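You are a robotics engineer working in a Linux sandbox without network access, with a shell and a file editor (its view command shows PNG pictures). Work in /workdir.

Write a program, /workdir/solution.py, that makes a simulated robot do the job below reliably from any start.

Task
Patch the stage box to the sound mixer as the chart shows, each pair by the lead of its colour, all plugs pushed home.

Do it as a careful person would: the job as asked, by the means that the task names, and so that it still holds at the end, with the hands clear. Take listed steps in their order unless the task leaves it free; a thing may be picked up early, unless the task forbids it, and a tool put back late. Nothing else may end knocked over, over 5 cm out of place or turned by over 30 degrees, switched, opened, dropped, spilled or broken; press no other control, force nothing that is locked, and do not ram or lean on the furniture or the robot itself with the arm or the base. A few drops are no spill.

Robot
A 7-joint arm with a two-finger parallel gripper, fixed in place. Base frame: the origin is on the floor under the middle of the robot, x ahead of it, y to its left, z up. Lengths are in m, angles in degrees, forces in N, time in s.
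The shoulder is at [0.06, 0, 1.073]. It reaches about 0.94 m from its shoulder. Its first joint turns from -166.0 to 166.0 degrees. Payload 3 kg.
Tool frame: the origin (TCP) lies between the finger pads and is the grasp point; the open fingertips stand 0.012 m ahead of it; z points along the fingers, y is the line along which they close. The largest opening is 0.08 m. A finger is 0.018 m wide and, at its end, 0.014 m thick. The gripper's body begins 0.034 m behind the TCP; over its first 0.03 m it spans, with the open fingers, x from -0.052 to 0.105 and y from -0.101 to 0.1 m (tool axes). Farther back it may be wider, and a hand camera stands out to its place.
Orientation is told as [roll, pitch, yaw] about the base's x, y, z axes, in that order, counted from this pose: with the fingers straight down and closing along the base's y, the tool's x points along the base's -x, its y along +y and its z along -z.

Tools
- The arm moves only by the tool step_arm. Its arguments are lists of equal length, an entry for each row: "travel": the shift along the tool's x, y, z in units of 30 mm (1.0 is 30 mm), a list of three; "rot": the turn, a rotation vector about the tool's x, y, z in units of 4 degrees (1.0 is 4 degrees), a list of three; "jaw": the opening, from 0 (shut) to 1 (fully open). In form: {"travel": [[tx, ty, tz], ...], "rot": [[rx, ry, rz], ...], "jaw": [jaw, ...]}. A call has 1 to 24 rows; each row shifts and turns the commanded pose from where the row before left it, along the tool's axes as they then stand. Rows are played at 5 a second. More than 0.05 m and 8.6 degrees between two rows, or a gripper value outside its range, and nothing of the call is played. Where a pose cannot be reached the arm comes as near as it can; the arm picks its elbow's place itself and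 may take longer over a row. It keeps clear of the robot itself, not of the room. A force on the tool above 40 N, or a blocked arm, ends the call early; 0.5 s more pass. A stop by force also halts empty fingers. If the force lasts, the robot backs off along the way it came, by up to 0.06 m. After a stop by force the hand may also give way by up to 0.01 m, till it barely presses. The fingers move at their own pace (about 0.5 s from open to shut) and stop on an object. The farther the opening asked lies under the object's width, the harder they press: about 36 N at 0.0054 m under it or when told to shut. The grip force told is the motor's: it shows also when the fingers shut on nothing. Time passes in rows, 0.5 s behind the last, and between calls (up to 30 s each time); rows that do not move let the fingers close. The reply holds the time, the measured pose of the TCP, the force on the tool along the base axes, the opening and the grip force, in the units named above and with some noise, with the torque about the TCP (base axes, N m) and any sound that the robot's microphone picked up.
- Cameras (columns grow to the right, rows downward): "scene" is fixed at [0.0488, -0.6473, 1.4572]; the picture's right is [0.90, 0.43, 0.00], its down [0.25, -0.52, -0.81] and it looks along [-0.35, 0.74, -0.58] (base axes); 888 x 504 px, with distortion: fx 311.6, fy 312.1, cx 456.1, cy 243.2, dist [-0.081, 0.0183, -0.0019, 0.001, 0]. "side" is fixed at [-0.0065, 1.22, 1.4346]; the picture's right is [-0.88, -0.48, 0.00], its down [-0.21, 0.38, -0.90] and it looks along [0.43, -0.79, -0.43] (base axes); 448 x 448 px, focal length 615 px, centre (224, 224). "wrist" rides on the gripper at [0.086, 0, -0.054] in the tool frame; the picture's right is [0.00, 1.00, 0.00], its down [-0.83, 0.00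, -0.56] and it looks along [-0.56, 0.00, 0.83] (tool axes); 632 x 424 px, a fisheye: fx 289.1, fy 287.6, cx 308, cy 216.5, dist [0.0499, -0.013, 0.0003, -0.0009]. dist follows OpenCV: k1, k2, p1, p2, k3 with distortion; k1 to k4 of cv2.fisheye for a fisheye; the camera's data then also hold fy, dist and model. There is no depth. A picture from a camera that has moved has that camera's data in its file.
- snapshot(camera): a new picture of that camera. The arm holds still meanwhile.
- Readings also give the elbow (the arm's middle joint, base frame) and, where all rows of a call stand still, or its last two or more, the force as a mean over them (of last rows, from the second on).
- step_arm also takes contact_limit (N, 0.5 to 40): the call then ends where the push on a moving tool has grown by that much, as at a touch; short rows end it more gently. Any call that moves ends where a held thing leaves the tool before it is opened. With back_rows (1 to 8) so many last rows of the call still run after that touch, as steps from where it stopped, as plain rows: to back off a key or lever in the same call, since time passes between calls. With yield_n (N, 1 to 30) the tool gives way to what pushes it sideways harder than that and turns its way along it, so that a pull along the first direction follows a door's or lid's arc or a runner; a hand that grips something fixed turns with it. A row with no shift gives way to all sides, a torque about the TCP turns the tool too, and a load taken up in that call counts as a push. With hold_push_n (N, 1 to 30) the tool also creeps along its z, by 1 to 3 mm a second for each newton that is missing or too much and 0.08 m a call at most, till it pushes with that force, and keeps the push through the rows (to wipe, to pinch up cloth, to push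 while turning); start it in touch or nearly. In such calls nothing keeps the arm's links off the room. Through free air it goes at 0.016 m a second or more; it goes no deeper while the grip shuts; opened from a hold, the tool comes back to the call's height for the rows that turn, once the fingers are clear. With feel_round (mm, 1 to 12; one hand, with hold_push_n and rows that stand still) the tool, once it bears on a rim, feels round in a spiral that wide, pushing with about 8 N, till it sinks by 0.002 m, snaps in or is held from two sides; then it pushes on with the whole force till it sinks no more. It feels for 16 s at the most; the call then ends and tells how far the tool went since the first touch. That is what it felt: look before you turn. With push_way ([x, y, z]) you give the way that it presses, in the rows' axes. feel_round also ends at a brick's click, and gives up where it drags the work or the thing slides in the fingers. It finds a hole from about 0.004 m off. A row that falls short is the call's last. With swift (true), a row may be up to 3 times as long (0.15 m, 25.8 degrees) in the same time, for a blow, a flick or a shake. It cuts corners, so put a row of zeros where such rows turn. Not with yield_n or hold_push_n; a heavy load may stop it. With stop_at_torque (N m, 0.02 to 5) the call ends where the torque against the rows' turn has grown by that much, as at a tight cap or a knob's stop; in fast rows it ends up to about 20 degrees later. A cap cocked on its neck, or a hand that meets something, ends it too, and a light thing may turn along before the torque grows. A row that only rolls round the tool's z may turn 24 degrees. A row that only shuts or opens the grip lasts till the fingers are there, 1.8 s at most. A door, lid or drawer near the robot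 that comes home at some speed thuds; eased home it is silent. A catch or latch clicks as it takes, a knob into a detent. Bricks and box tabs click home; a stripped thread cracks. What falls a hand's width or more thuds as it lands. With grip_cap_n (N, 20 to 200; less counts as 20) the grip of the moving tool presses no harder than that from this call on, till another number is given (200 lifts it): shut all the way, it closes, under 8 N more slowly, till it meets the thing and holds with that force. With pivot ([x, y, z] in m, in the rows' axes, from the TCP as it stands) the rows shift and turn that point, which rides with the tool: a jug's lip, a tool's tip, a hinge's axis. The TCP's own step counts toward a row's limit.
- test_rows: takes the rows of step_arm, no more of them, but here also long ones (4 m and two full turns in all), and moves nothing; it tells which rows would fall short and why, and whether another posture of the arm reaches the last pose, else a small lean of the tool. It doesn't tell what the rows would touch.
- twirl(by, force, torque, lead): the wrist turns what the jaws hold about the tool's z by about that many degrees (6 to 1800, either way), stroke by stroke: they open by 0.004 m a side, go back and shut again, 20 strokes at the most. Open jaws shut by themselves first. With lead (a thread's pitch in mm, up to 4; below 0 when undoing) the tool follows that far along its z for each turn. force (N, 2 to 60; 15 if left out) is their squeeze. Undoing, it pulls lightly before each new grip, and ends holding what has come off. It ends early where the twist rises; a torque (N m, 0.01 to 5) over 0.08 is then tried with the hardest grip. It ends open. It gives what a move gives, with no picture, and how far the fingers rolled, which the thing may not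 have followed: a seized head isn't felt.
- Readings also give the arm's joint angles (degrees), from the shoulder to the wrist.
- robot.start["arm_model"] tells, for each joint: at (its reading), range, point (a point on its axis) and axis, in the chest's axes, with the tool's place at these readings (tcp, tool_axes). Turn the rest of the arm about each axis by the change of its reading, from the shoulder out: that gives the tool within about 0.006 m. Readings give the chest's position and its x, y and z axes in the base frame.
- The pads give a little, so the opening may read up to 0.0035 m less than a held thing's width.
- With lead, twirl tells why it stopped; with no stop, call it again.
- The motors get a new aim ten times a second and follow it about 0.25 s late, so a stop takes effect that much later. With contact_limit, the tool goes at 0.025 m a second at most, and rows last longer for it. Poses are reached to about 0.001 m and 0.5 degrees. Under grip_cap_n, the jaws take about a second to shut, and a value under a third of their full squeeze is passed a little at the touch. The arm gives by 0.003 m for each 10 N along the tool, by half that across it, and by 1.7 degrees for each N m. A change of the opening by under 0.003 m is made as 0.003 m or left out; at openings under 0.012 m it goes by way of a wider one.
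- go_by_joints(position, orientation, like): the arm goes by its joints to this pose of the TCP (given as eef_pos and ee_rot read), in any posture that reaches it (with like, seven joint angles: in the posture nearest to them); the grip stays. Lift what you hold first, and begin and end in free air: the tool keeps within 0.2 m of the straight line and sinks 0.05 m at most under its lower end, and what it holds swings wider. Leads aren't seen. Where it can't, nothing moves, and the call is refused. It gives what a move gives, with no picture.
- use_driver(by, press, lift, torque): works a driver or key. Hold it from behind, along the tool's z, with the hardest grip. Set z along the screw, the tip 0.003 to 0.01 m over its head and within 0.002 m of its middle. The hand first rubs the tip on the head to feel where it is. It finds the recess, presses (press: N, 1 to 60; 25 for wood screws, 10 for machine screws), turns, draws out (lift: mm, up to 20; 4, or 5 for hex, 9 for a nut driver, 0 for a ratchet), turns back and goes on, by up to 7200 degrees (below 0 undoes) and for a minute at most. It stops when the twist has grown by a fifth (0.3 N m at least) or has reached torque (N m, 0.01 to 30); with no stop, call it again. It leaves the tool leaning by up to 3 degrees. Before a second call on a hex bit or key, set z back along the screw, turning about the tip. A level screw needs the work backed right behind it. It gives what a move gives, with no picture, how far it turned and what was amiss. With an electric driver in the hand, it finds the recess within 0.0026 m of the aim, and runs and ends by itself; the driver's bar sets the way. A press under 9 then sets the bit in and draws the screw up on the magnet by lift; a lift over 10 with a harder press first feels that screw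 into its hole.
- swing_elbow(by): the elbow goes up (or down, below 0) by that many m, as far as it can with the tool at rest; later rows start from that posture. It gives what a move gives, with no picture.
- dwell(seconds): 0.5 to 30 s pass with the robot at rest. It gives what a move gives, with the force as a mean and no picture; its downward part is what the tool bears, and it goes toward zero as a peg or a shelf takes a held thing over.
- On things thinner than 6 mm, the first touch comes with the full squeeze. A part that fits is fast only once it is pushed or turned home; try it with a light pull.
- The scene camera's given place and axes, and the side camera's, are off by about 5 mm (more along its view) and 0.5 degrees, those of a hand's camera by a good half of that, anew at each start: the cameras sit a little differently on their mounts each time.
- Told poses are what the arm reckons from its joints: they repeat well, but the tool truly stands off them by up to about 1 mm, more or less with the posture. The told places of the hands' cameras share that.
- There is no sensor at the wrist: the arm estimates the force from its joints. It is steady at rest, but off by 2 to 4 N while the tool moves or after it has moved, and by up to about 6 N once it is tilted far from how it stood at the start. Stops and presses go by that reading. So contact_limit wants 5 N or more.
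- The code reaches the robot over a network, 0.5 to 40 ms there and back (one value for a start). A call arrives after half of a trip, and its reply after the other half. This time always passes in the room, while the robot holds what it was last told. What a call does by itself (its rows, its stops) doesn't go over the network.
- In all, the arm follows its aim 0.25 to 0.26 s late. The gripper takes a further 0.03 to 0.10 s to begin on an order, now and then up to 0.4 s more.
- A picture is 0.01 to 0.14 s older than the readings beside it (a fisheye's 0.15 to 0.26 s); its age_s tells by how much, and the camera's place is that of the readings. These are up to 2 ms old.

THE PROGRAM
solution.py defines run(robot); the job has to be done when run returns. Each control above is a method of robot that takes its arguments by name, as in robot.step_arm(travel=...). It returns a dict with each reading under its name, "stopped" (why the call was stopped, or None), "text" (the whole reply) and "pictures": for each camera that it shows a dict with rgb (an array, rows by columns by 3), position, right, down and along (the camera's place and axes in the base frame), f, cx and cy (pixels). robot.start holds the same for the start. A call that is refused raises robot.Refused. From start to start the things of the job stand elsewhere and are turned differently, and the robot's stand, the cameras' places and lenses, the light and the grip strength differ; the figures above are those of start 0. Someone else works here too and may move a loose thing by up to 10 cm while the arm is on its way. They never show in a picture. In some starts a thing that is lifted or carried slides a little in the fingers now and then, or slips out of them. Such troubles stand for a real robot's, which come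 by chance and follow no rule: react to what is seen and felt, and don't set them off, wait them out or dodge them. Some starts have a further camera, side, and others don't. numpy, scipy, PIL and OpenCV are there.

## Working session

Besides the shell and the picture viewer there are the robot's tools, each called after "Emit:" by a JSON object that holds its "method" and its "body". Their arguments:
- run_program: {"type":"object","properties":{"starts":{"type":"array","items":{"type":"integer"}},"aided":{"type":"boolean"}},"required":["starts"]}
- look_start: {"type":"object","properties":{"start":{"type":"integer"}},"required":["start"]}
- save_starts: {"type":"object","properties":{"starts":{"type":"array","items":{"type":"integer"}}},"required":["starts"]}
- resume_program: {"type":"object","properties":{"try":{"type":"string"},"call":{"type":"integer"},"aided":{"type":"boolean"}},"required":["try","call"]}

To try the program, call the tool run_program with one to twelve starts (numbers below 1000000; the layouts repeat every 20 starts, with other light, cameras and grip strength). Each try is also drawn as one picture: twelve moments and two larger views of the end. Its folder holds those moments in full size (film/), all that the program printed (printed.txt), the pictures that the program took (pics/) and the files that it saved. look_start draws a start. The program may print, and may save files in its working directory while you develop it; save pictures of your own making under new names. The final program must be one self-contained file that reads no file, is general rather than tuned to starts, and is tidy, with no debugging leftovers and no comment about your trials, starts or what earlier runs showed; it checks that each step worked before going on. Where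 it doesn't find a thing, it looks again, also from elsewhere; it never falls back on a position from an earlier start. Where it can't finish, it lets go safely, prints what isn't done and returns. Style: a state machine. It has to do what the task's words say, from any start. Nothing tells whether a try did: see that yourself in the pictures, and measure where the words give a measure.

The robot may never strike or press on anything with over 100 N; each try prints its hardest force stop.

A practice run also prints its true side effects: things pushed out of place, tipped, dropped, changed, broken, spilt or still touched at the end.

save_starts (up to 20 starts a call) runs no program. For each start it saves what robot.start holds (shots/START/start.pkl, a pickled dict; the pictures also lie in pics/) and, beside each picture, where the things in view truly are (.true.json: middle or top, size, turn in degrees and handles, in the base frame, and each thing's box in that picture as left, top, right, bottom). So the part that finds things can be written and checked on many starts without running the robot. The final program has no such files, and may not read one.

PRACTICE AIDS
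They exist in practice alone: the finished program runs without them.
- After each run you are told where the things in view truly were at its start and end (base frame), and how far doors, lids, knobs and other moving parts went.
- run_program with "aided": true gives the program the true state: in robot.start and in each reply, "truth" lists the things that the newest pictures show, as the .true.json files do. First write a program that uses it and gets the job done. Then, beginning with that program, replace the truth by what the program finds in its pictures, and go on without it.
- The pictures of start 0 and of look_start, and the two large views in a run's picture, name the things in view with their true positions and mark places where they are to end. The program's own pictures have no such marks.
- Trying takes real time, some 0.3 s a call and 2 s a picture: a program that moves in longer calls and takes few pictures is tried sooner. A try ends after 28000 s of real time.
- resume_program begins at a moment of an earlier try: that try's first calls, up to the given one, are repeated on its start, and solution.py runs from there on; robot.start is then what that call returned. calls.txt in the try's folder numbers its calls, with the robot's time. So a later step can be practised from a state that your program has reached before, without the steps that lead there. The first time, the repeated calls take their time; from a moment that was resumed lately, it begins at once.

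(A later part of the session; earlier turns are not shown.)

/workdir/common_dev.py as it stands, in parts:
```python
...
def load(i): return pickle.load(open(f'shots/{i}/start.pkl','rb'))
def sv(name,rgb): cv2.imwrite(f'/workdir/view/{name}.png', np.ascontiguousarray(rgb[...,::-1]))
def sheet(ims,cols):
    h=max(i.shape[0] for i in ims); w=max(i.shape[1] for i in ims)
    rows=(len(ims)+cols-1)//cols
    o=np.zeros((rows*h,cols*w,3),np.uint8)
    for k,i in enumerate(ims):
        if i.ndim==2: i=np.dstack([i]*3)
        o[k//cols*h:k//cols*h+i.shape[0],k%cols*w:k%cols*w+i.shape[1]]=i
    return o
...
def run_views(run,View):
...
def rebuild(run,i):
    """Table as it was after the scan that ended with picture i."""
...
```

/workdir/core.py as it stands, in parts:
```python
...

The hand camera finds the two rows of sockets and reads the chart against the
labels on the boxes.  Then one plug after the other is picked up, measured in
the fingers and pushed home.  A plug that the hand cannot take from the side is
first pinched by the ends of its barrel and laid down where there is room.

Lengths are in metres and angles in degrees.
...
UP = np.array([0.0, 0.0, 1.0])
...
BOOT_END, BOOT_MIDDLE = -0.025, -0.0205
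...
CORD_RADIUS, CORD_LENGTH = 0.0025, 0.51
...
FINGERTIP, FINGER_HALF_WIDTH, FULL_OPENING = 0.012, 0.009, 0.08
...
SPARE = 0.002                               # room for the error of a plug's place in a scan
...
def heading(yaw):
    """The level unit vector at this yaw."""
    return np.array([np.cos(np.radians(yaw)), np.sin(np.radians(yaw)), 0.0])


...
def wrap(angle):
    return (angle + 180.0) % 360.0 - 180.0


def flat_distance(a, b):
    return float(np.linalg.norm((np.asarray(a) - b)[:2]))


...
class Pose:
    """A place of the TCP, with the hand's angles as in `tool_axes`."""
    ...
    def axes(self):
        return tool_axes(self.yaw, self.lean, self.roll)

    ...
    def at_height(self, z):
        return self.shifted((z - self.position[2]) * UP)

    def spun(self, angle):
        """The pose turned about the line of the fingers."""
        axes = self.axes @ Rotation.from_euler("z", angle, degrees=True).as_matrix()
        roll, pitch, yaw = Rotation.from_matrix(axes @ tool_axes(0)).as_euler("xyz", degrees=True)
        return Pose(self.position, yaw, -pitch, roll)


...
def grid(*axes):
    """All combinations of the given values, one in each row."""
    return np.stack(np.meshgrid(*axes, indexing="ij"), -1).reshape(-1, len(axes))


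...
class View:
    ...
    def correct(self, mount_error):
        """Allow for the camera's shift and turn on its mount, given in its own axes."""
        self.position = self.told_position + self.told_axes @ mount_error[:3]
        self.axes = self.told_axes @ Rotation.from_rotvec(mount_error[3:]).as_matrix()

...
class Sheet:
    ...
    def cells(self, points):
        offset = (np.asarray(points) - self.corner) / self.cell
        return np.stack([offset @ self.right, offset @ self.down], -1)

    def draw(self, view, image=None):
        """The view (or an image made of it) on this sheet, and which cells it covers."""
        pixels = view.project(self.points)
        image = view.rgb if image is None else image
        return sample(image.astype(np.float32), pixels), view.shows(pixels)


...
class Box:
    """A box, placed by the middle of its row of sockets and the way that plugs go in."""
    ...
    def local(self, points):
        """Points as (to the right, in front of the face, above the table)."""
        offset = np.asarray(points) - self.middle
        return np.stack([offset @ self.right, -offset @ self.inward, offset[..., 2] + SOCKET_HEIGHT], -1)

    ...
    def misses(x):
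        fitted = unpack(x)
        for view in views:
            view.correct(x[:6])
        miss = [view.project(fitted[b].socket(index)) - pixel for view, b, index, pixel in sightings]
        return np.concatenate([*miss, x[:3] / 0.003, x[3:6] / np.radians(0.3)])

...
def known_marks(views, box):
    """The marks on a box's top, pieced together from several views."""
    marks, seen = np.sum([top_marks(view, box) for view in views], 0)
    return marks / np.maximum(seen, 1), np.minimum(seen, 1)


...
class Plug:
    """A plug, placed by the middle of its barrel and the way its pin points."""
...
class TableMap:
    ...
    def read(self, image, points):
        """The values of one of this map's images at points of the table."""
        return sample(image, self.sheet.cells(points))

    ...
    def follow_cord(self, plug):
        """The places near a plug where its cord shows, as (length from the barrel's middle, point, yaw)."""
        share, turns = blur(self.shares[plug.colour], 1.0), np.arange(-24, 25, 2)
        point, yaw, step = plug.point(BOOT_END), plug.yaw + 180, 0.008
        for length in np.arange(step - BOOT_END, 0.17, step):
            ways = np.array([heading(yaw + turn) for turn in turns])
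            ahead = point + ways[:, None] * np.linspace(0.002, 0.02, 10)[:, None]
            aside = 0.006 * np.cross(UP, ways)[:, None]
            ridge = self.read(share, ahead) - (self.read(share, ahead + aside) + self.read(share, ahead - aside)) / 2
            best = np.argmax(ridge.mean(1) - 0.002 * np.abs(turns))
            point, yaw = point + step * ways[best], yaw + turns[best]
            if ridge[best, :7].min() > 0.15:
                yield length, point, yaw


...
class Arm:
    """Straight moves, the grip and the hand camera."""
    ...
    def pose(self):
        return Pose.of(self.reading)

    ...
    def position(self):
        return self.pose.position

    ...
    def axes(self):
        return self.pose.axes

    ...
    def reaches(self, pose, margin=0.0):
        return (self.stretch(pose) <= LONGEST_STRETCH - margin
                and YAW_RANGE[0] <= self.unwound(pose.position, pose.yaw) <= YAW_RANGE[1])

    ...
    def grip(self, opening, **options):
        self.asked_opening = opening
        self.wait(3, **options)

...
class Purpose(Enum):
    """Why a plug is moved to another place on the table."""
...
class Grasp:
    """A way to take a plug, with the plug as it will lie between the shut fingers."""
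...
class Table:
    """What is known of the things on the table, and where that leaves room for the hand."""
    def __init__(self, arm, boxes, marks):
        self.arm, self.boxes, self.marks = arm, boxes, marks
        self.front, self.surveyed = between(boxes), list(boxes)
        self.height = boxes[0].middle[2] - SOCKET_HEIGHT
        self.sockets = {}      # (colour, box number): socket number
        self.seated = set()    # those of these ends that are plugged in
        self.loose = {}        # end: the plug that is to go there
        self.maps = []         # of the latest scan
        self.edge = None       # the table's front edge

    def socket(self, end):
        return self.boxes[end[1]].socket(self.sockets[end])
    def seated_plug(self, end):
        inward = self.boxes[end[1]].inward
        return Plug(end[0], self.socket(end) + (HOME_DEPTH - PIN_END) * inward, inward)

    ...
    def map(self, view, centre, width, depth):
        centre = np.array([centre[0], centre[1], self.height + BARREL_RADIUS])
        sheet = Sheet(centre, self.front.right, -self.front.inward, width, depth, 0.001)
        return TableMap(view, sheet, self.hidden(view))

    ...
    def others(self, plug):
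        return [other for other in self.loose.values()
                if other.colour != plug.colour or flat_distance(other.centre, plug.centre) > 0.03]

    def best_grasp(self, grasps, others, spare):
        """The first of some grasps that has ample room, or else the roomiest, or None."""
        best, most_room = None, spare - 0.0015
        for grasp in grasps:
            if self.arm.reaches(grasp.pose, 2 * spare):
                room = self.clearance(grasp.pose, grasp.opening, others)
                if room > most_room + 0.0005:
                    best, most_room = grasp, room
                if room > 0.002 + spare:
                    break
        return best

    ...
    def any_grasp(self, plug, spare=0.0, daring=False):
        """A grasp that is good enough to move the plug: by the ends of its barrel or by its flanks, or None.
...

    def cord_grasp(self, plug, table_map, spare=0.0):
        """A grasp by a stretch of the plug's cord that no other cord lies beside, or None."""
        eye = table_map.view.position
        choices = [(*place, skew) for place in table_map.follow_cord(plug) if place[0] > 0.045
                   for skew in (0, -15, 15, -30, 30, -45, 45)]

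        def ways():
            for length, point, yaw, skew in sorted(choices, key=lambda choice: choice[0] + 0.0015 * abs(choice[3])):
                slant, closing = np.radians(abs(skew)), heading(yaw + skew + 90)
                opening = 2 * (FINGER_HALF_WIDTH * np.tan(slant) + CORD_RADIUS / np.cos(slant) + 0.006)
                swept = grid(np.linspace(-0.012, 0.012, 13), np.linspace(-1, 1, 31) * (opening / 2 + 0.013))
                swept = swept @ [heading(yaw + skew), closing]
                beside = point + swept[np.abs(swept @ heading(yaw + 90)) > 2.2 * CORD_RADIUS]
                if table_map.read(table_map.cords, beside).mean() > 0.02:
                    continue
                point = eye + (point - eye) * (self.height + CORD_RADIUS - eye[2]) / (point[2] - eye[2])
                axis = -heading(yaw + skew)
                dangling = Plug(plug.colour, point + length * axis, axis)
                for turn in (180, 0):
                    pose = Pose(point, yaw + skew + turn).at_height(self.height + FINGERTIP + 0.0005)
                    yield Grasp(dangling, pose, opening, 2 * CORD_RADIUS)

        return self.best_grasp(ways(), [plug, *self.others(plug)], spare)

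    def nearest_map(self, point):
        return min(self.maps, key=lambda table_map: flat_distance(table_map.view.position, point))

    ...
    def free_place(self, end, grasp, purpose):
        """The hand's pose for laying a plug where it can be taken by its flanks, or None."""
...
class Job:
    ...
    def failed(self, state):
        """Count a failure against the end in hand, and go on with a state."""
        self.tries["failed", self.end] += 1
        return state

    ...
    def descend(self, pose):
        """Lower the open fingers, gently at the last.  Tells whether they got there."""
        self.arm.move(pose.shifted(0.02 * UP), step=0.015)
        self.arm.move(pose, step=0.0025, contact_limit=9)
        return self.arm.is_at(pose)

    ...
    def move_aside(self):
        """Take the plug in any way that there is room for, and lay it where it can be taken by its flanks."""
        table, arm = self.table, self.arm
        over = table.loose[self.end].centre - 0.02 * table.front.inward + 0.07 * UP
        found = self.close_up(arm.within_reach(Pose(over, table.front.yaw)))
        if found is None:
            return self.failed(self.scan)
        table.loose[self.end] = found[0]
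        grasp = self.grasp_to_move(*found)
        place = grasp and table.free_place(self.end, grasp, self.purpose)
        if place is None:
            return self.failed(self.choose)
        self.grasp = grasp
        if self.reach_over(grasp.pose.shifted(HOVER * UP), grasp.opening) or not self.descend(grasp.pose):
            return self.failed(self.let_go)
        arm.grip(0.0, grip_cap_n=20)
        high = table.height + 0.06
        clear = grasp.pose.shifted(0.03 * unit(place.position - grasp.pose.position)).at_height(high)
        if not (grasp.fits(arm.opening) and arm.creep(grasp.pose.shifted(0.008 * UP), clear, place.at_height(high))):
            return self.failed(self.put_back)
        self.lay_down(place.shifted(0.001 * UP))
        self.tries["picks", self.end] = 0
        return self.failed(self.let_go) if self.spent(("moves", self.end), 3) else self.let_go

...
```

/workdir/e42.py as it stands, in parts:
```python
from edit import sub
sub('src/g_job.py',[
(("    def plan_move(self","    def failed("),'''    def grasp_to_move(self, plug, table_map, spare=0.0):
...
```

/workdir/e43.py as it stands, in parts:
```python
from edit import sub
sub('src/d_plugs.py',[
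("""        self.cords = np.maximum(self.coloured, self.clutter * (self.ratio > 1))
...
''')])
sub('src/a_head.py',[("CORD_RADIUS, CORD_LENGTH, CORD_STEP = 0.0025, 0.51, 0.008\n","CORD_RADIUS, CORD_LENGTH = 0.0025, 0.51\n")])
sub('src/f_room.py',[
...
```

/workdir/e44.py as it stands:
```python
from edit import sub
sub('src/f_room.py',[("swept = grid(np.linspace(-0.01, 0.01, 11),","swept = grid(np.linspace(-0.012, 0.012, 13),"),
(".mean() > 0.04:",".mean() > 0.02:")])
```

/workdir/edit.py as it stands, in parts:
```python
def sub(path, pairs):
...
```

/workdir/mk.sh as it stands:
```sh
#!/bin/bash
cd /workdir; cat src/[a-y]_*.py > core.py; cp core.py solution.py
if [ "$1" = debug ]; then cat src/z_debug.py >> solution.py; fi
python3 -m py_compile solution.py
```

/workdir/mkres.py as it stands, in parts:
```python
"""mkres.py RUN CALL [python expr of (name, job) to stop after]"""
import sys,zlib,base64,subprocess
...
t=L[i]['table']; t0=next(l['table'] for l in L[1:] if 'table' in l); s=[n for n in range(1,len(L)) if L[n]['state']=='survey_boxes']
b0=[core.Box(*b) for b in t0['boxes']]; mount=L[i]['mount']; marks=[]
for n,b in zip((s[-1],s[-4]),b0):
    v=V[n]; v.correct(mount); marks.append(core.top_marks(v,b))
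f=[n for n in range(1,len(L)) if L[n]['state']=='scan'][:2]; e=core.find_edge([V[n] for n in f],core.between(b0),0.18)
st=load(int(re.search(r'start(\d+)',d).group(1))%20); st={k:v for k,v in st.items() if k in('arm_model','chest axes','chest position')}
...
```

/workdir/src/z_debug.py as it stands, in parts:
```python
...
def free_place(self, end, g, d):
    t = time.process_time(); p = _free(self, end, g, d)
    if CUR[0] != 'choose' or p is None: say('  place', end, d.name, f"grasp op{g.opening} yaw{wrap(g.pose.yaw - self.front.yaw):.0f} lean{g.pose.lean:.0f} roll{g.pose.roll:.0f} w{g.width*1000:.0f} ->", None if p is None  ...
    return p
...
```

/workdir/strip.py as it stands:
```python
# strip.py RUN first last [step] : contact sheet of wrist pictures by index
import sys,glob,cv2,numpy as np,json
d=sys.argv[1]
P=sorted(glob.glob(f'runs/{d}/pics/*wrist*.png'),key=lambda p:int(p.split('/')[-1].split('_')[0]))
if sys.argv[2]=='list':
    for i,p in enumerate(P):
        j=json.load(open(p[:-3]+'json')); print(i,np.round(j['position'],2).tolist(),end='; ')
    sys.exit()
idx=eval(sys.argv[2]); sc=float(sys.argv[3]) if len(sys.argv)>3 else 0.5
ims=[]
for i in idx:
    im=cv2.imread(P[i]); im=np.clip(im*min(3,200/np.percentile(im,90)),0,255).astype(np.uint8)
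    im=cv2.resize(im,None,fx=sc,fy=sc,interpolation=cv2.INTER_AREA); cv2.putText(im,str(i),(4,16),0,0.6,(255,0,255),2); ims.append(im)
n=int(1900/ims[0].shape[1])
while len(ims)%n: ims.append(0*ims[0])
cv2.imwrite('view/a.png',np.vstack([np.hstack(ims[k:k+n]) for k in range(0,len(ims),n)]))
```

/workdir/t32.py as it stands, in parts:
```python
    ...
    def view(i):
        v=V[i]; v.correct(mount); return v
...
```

```bash
cd /workdir; cat > t39.py <<'E'
from common_dev import *
from core import *
ims=[]
for run,i,j,e in eval(sys.argv[1]):
    L,V,T=rebuild(run,i); v=V[j]; p=Plug(**L[j]['fits'][0][1]); T.loose[e]=p
    m=T.map(v,p.centre,0.32,0.32); im=np.clip(m.sheet.draw(v)[0],0,255).astype(np.uint8).copy()
    im=cv2.resize(im,None,fx=2,fy=2); px=lambda q: tuple(int(x) for x in m.sheet.cells(q)*2)
    for _,q,_ in m.follow_cord(p): cv2.circle(im,px(q),2,(0,0,0),-1)
    g=T.cord_grasp(p,m)
    if g is not None:
        for s in (-1,1):
            c=g.pose.position+grid([-.009,.009],[s*g.opening/2,s*(g.opening/2+.013)])@g.pose.axes.T[:2]
            c[:,2]=T.height+CORD_RADIUS; c=v.position+(c-v.position)*(p.centre[2]-v.position[2])/(c[0,2]-v.position[2])
            cv2.polylines(im,[np.array([px(c[k]) for k in (0,1,3,2)])],True,(255,0,255),1)
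    ims.append(im)
sv('a',sheet(ims,3))
E
python3 t39.py "[('039_start1015',50,51,('red',1)),('039_start1014',63,64,('white',1)),('039_start1014',18,19,('red',1))]"
```

```text
Traceback (most recent call last):
  File "/workdir/t39.py", line 4, in <module>
    for run,i,j,e in eval(sys.argv[1]):
                          ^^^
NameError: name 'sys' is not defined. Did you forget to import 'sys'?
```

View /workdir/view/a.png

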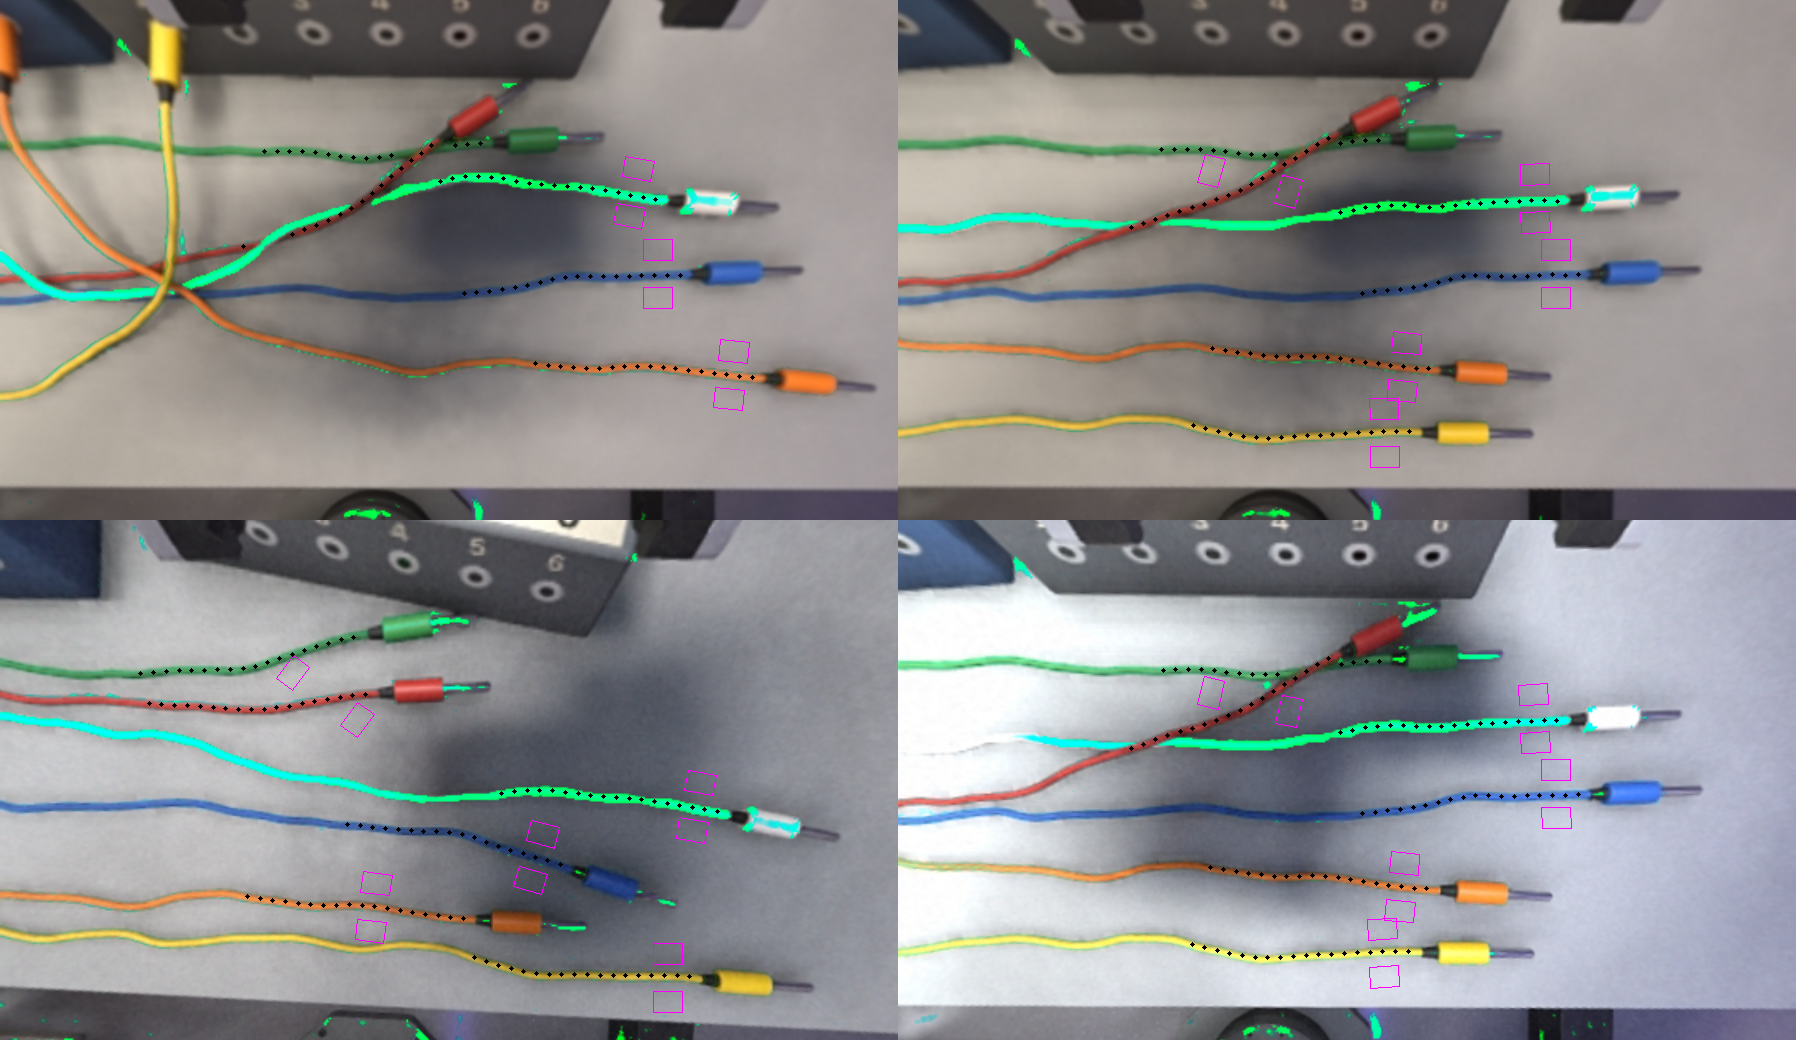

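```bash
cd /workdir; sed -i '1i import sys' t39.py; python3 t39.py "[('039_start1015',50,51,('red',1)),('039_start1014',63,64,('white',1))]" && python3 -c "
import cv2; im=cv2.imread('view/a.png'); print(im.shape); cv2.imwrite('view/a.png',im[:,:1284])"
```

```text
(642, 1926, 3)
```

View /workdir/view/a.png

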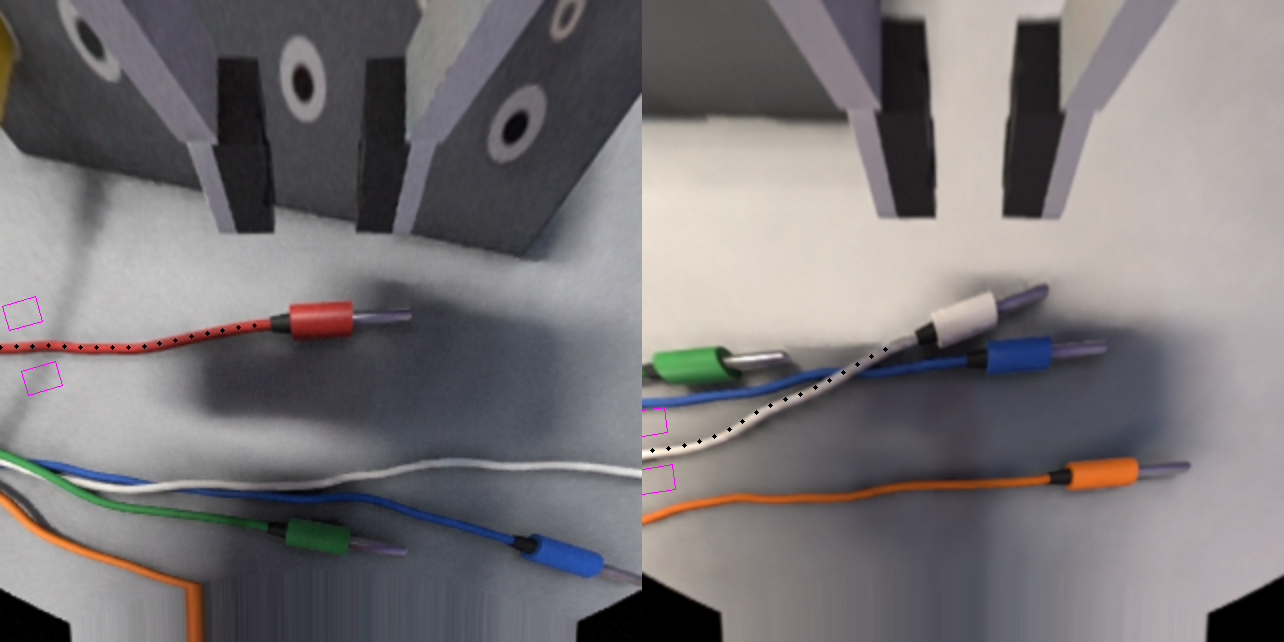

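```bash
cd /workdir; cat > e45.py <<'E'
from edit import sub
sub('src/d_plugs.py',[("np.arange(step - BOOT_END, 0.17, step)","np.arange(step - BOOT_END, 0.145, step)")])
sub('src/f_room.py',[
("""        self.edge = None       # the table's front edge
""","""        self.edge = None       # the table's front edge
        self.misses = []       # the hand's poses in which it failed to take a plug aside
"""),
("""            if self.arm.reaches(grasp.pose, 2 * spare):
                room""","""            if self.arm.reaches(grasp.pose, 2 * spare) and sum(map(grasp.pose.is_like, self.misses)) < 2:
                room"""),
(("    def cord_grasp(","    def nearest_map("),'''    def cord_grasp(self, plug, table_map, spare=0.0):
        """A grasp by a stretch of the plug's cord that no other cord lies beside or hangs over, or None."""
        eye = table_map.view.position
        hanging = [point for end in self.seated for point in self.seated_plug(end).point(np.arange(-0.13, 0, 0.01))]
        choices = [(length, point, yaw, skew) for length, point, yaw in table_map.follow_cord(plug)
                   if length > 0.045 and all(flat_distance(point, other) > 0.035 for other in hanging)
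                   for skew in (0, -15, 15, -30, 30, -45, 45)]

        def ways():
            for length, point, yaw, skew in sorted(choices, key=lambda choice: choice[0] + 0.0015 * abs(choice[3])):
                slant, axis = np.radians(abs(skew)), -heading(yaw + skew)
                opening = 2 * (FINGER_HALF_WIDTH * np.tan(slant) + CORD_RADIUS / np.cos(slant) + 0.006)
                swept = grid(np.linspace(-0.01, 0.01, 11), np.linspace(-1, 1, 31) * (opening / 2 + 0.013))
                swept = swept @ [axis, np.cross(UP, axis)]
                beside = point + swept[np.abs(swept @ heading(yaw + 90)) > 2.2 * CORD_RADIUS]
                if table_map.read(table_map.cords, beside).mean() > 0.02:
                    continue
                point = eye + (point - eye) * (self.height + CORD_RADIUS - eye[2]) / (point[2] - eye[2])
                trailing = Plug(plug.colour, point + length * axis, axis)
                for turn in (0, 180):
                    pose = Pose(point, trailing.yaw + turn).at_height(self.height + FINGERTIP + 0.0005)
                    yield Grasp(trailing, pose, opening, 2 * CORD_RADIUS)

        return self.best_grasp(ways(), [plug, *self.others(plug)], spare)

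'''),
])
sub('src/a_head.py',[
("""    def spun(self, angle):""","""    def is_like(self, other):
        return (flat_distance(self.position, other.position) < 0.008
                and abs(wrap(self.yaw - other.yaw)) < 10 and abs(self.lean - other.lean) < 5)

    def spun(self, angle):"""),
("""The hand camera finds the two rows of sockets and reads the chart against the
labels on the boxes.  Then one plug after the other is picked up, measured in
the fingers and pushed home.  A plug that the hand cannot take from the side is
first pinched by the ends of its barrel and laid down where there is room.
""","""The hand camera finds the two rows of sockets and reads the chart against the
labels on the boxes.  Then one plug after the other is picked up, measured in
the fingers and pushed home.  A plug that the hand cannot take from the side is
first taken by the ends of its barrel or by its cord, and laid where there is room.
""")])
sub('src/g_job.py',[
("""not self.descend(grasp.pose):
            return self.failed(self.let_go)
        arm.grip(0.0, grip_cap_n=20)""","""not self.descend(grasp.pose):
            table.misses.append(grasp.pose)
            return self.failed(self.let_go)
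        arm.grip(0.0, grip_cap_n=20)"""),
("""place.at_height(high))):
            return self.failed(self.put_back)""","""place.at_height(high))):
            table.misses.append(grasp.pose)
            return self.failed(self.put_back)"""),
])
sub('src/z_debug.py',[("op{g.opening}","op{g.opening:.3f}")])
E
PYTHONPATH=. python3 e45.py && ./mk.sh debug && awk 'length>120' core.py; python3 t37.py "[('038_start1014',45),('038_start1014',15),('038_start1015',15),('032_start74',15)]" 1
```

```text
038_start1014 45 ['r1:-- 0.03', 'o1:PC 0.01', 'g1:P- 0.03', 'b1:PC 0.01', 'w1:PC 0.01']
038_start1014 15 ['r1:PC 0.02', 'o1:PC 0.00', 'y1:PC 0.00', 'g1:P- 0.02', 'b1:PC 0.00', 'w1:PC 0.01']
038_start1015 15 ['r1:PC 0.05', 'o1:PC 0.01', 'y1:PC 0.01', 'g1:-C 0.06', 'b1:PC 0.00', 'w1:PC 0.00']
032_start74 15 ['r1:PC 0.02', 'o1:PC 0.01', 'y1:PC 0.00', 'g1:P- 0.02', 'b1:PC 0.00', 'w1:PC 0.00']
```

```bash
cd /workdir; python3 - <<'E'
s=open('mkres.py').read()
a=s.index("for n,b in zip((s[-1]"); b=s.index("f=[n for n")
s=s[:a]+"""for ns,b in zip((s[-2:],s[-6:-4]),b0):
    vs=[V[n] for n in ns]; [v.correct(mount) for v in vs]; marks.append(core.known_marks(vs,b))
if os.environ.get('SEATED'): t['seated']={({c[0]:c for c in core.COLOURS}[x[0]],int(x[1])) for x in os.environ['SEATED'].split()}
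"""+s[b:]
open('mkres.py','w').write(s)
E
SEATED="y1 o0 w0 b0 g0 y0" python3 mkres.py 038_start1014 396; sed -n 524,535p runs/037_start1014/calls.txt | tr '\n' ';'
```

```text
6 seated
524 785.0 s step_arm;525 786.9 s step_arm;526 788.2 s step_arm;527 790.6 s step_arm;528 794.2 s step_arm;529 795.6 s step_arm;530 796.3 s step_arm;531 796.4 s snapshot;532 799.7 s step_arm;533 800.5 s step_arm;534 800.5 s snapshot;535 804.5 s step_arm;
```

Emit:
{"method": "resume_program", "body": {"try": "037_start1014", "call": 530, "aided": true}}

```text
start 1014: the program ran to its end; ended at 1190 s after 272 calls; force stops 1, the hardest at 40 N; side effects: none; picture: runs/040_start1014/film.png
truly, at the start (base frame, m): red lead middle [0.321, 0.435, 0.744]; red plug middle [0.112, 0.63, 0.747], turned -140.0 degrees; red plug middle [0.573, 0.303, 0.747], turned -11.0 degrees; yellow lead middle [0.265, 0.326, 0.743]; yellow plug middle [0.062, 0.533, 0.747], turned -137.0 degrees; yellow plug middle [0.47, 0.121, 0.747], turned 47.0 degrees; green lead middle [0.376, 0.466, 0.743]; green plug middle [0.168, 0.668, 0.747], turned -134.0 degrees; green plug middle [0.586, 0.266, 0.747], turned 48.0 degrees; blue lead middle [0.401, 0.315, 0.743]; blue plug middle [0.197, 0.52, 0.747], turned 49.0 degrees; blue plug middle [0.615, 0.118, 0.747], turned -136.0 degrees; white lead middle [0.423, 0.356, 0.743]; white plug middle [0.207, 0.549, 0.747], turned 52.0 degrees; white plug middle [0.638, 0.161, 0.747], turned -139.0 degrees; orange lead middle [0.311, 0.356, 0.743]
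truly, at the end (base frame, m): red lead middle [0.285, 0.429, 0.757]; red plug middle [0.247, 0.645, 0.78], turned -40.0 degrees; red plug middle [0.488, 0.415, 0.78], turned -47.0 degrees; yellow lead middle [0.268, 0.426, 0.759]; yellow plug middle [0.277, 0.619, 0.78], turned -37.0 degrees; yellow plug middle [0.459, 0.443, 0.78], turned 143.0 degrees; green lead middle [0.337, 0.391, 0.75]; green plug middle [0.307, 0.592, 0.78], turned 136.0 degrees; green plug middle [0.58, 0.295, 0.747], turned -99.0 degrees; blue lead middle [0.366, 0.349, 0.759]; blue plug middle [0.337, 0.565, 0.78], turned 2.0 degrees; blue plug middle [0.572, 0.33, 0.78], turned -47.0 degrees; white lead middle [0.386, 0.369, 0.756]; white plug middle [0.367, 0.539, 0.78], turned -39.0 degrees; white plug middle [0.516, 0.387, 0.78], turned -45.0 degrees; orange lead middle [0.404, 0.302, 0.759]
Not done: the green lead is not home in the mixer.
mag1 r1 mag1 maw1 mag1 w1 b1 r0 o1 | pics 52 calls 272 cpu 40 track min 0.90 margin 0.39
```

```bash
cd /workdir; grep -v "  fit\|^  pic\|^let_go\|^  held\|^carry\|^aim\|^release" runs/040_start1014/trace.txt | sed 's/rot\[[^]]*\]//; s/heard=None//; s/stop=None//; s/{.grip_cap_n.: 20}//; s/grasp //; s/roll0//' | cut -c1-200 | head -48; python3 strip.py 040_start1014 "[2,3,4,5]" 0.75
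```

```text
scan  call0 t796
   edge 262.0 44.93614141015257
   r1:0.97(206,155,-74) r0:0.97(-351,215,99) o1:0.93(414,193,-91) g1:0.91(229,28,-51) b1:0.97(348,128,-77) w1:0.97(317,47,-68)
choose  call6 t804
move_aside ('green', 1) call6 t804
  place ('green', 1) MAKE_ROOM op0.044 yaw36 lean28  w30 -> None 0.6s
choose  call9 t810
  place ('green', 1) MAKE_ROOM op0.044 yaw36 lean28  w30 -> None 0.6s
  place ('green', 1) MAKE_ROOM op0.044 yaw36 lean28  w30 -> None 0.6s
  place ('green', 1) MAKE_ROOM op0.044 yaw36 lean28  w30 -> None 0.5s
pick_up ('red', 1) call9 t810
  descend True miss[-1.0, -0.8, -0.1] F[0.6, 0.9, 0.5]
  call16 t825 {'grip_cap_n': 200} F[0.6, 1.1, 0.4] op0.0126    
insert ('red', 1) call23 t838
  call25 t844 {'contact_limit': 15} F[-7.2, -6.4, 0.3] op0.0126    
  push from 20.2 way 13.3 most 24 stiff False: 1.0/11 2.5/11 3.2/10 4.7/10 5.5/9 7.2/10 8.1/9 9.6/9* 10.3/9 10.5/12 10.5/15 grip 33.2
check ('red', 1) call38 t855
  gap ('red', 1) -0.8 heard=snap
scan  call40 t857
   r0:0.98(-329,212,97) o1:0.93(414,193,-90) g1:0.90(228,29,-51) b1:0.97(346,129,-75) w1:0.96(323,45,-65)
choose  call47 t866
move_aside ('green', 1) call47 t866
  place ('green', 1) MAKE_ROOM op0.044 yaw37 lean28 roll-0 w30 -> None 0.5s
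choose  call50 t871
  place ('green', 1) MAKE_ROOM op0.044 yaw37 lean28 roll-0 w30 -> None 0.5s
  place ('green', 1) MAKE_ROOM op0.044 yaw37 lean28 roll-0 w30 -> None 0.5s
  place ('green', 1) MAKE_ROOM op0.044 yaw37 lean28 roll-0 w30 -> None 0.4s
move_aside ('white', 1) call50 t871
  place ('white', 1) MAKE_ROOM op0.044 yaw26 lean-0  w30 -> ([325.8, 88.4], -3) 0.3s
  descend True miss[0.2, -0.1, 0.6] F[1.0, 0.3, -0.1]
  call58 t887  F[0.4, 1.2, -0.9] op0.0292    
scan  call65 t900
   r0:0.98(-329,212,98) o1:0.93(414,193,-89) g1:0.91(228,29,-49) b1:0.97(345,129,-75) w1:0.97(331,89,-88)
choose  call72 t910
move_aside ('green', 1) call72 t910
  place ('green', 1) MAKE_ROOM op0.044 yaw37 lean28 roll-0 w30 -> None 0.4s
choose  call75 t916
  place ('green', 1) MAKE_ROOM op0.044 yaw37 lean28 roll-0 w30 -> None 0.4s
  place ('green', 1) MAKE_ROOM op0.044 yaw37 lean28 roll-0 w30 -> None 0.4s
  place ('green', 1) MAKE_ROOM op0.044 yaw37 lean28 roll-0 w30 -> None 0.4s
pick_up ('white', 1) call75 t916
  descend True miss[0.2, 0.6, 0.4] F[1.5, 1.2, 1.4]
  call82 t931 {'grip_cap_n': 200} F[0.8, 1.4, 0.2] op0.0126    
insert ('white', 1) call89 t944
  call91 t950 {'contact_limit': 15} F[-9.1, -8.0, -0.9] op0.0126    
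  push from 20.4 way 13.1 most 30 stiff False: 1.1/11 3.0/10 4.4/10 5.6/11 7.0/10 8.3/11 9.3/10* 10.5/12 10.5/15 10.5/19 grip 32.9
check ('white', 1) call103 t960
  gap ('white', 1) -0.5 heard=snap
```

View /workdir/view/a.png

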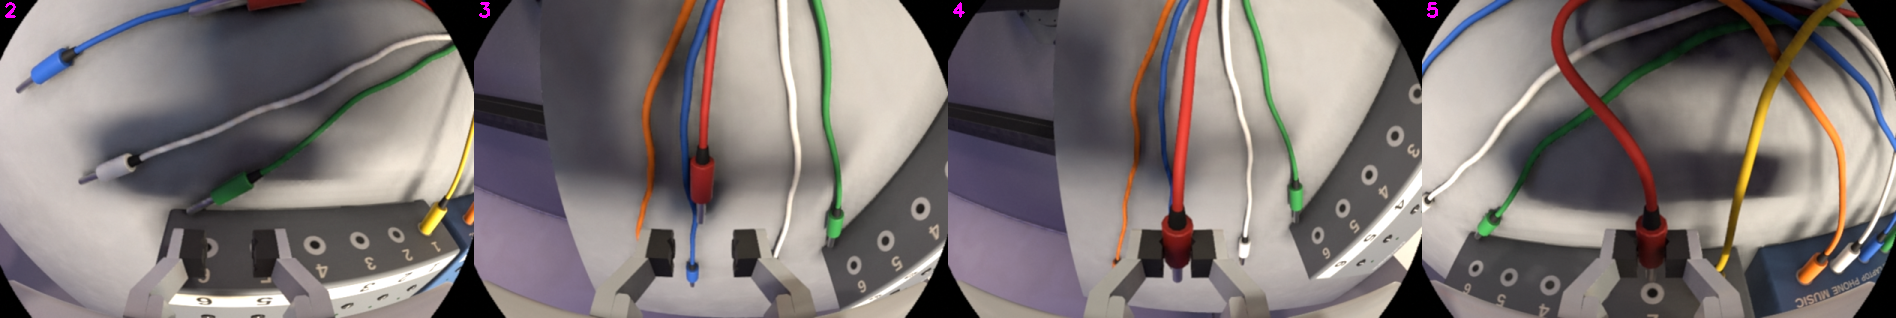

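```bash
cd /workdir; cat > t40.py <<'E'
from common_dev import *
import core
from core import *
L,V=run_views('040_start1014',View); t=L[2]['table']; print(L[2]['state'])
class R: start=load(14); Refused=Exception
arm=Arm(R); arm.reading=L[2]['reading']
T=Table(arm,[Box(*b) for b in t['boxes']],None); T.sockets=t['sockets']; T.seated=t['seated']; T.loose={e:Plug(**p) for e,p in t['loose'].items()}
for j in (1,2):
    v=V[j]; a=np.sign(T.front.local(v.position)[0])*0.2; T.maps.append(T.map(v,T.front.middle+a*T.front.right-0.14*T.front.inward,0.56,0.42))
T.edge=Box(T.front.middle-0.262*T.front.inward,44.94)
e=('green',1); p=T.loose[e]; g=T.any_grasp(p,SPARE/2)
if __name__=='__main__':
    print(T.front.local(p.centre),g.pose, T.front.yaw)
    from collections import Counter
    C=Counter(); seen=[]
    _r=arm.reaches; _c=T.clearance; _s=T.side_grasp; ins=[0]
    def r(pose,m=0.0):
        x=_r(pose,m)
        if not ins[0]: C['reach',bool(x)]+=1; seen.append(T.front.local(pose.position)[:2])
        return x
    def c(*a):
        x=_c(*a)
        if not ins[0]: C['clear',x>0.002]+=1
        return x
    def s(*a):
        ins[0]=1; x=_s(*a); ins[0]=0; C['side',x is not None]+=1; return x
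    arm.reaches=r; T.clearance=c; T.side_grasp=s
    print(T.free_place(e,g,Purpose.MAKE_ROOM),C); seen=np.array(seen); print(seen.min(0),seen.max(0))
    gc=T.cord_grasp(p,T.nearest_map(p.centre),SPARE/2); print(gc and (gc.opening,T.front.local(gc.pose.position)))
    if gc: print(T.free_place(e,gc,Purpose.MAKE_ROOM))
E
python3 t40.py
```

```text
scanTraceback (most recent call last):
  File "/workdir/t40.py", line 13, in <module>
    print(T.front.local(p.centre),g.pose, T.front.yaw)
                                  ^^^^^^
AttributeError: 'NoneType' object has no attribute 'pose'
```

```bash
cd /workdir && ls && wc -l src/*.py
```

```text
__pycache__
base_dev.py
cal.pkl
cam_dev.py
common_dev.py
cordfirst.py
core.py
e1.py
e2.py
e3.py
e4.py
e40.py
e41.py
e42.py
e43.py
e44.py
e45.py
e5.py
e6.py
e7.py
e8.py
edit.py
ends.py
exp_head.py
exp_push.py
final_candidate.py
keep_debug_014.py
mk.sh
mkres.py
pics
pics.py
runs
shots
show.py
solution.py
src
src_bak_025
src_bak_030
src_bak_035
src_bak_037
start0
stress.py
strip.py
t1.py
t10.py
t11.py
t12.py
t13.py
t14.py
t15.py
t16.py
t17.py
t18.py
t19.py
t2.py
t20.py
t21.py
t22.py
t23.py
t24.py
t25.py
t26.py
t27.py
t28.py
t29.py
t3.py
t30.py
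t31.py
t32.py
t33.py
t34.py
t36.py
t37.py
t38.py
t39.py
t4.py
t40.py
t5.py
t6.py
t7.py
t8.py
t9.py
tr.sh
view
x_pinch.py
   321 src/a_head.py
   223 src/b_boxes.py
   105 src/c_chart.py
   225 src/d_plugs.py
   137 src/e_arm.py
   300 src/f_room.py
   575 src/g_job.py
   112 src/z_debug.py
  1998 total
```

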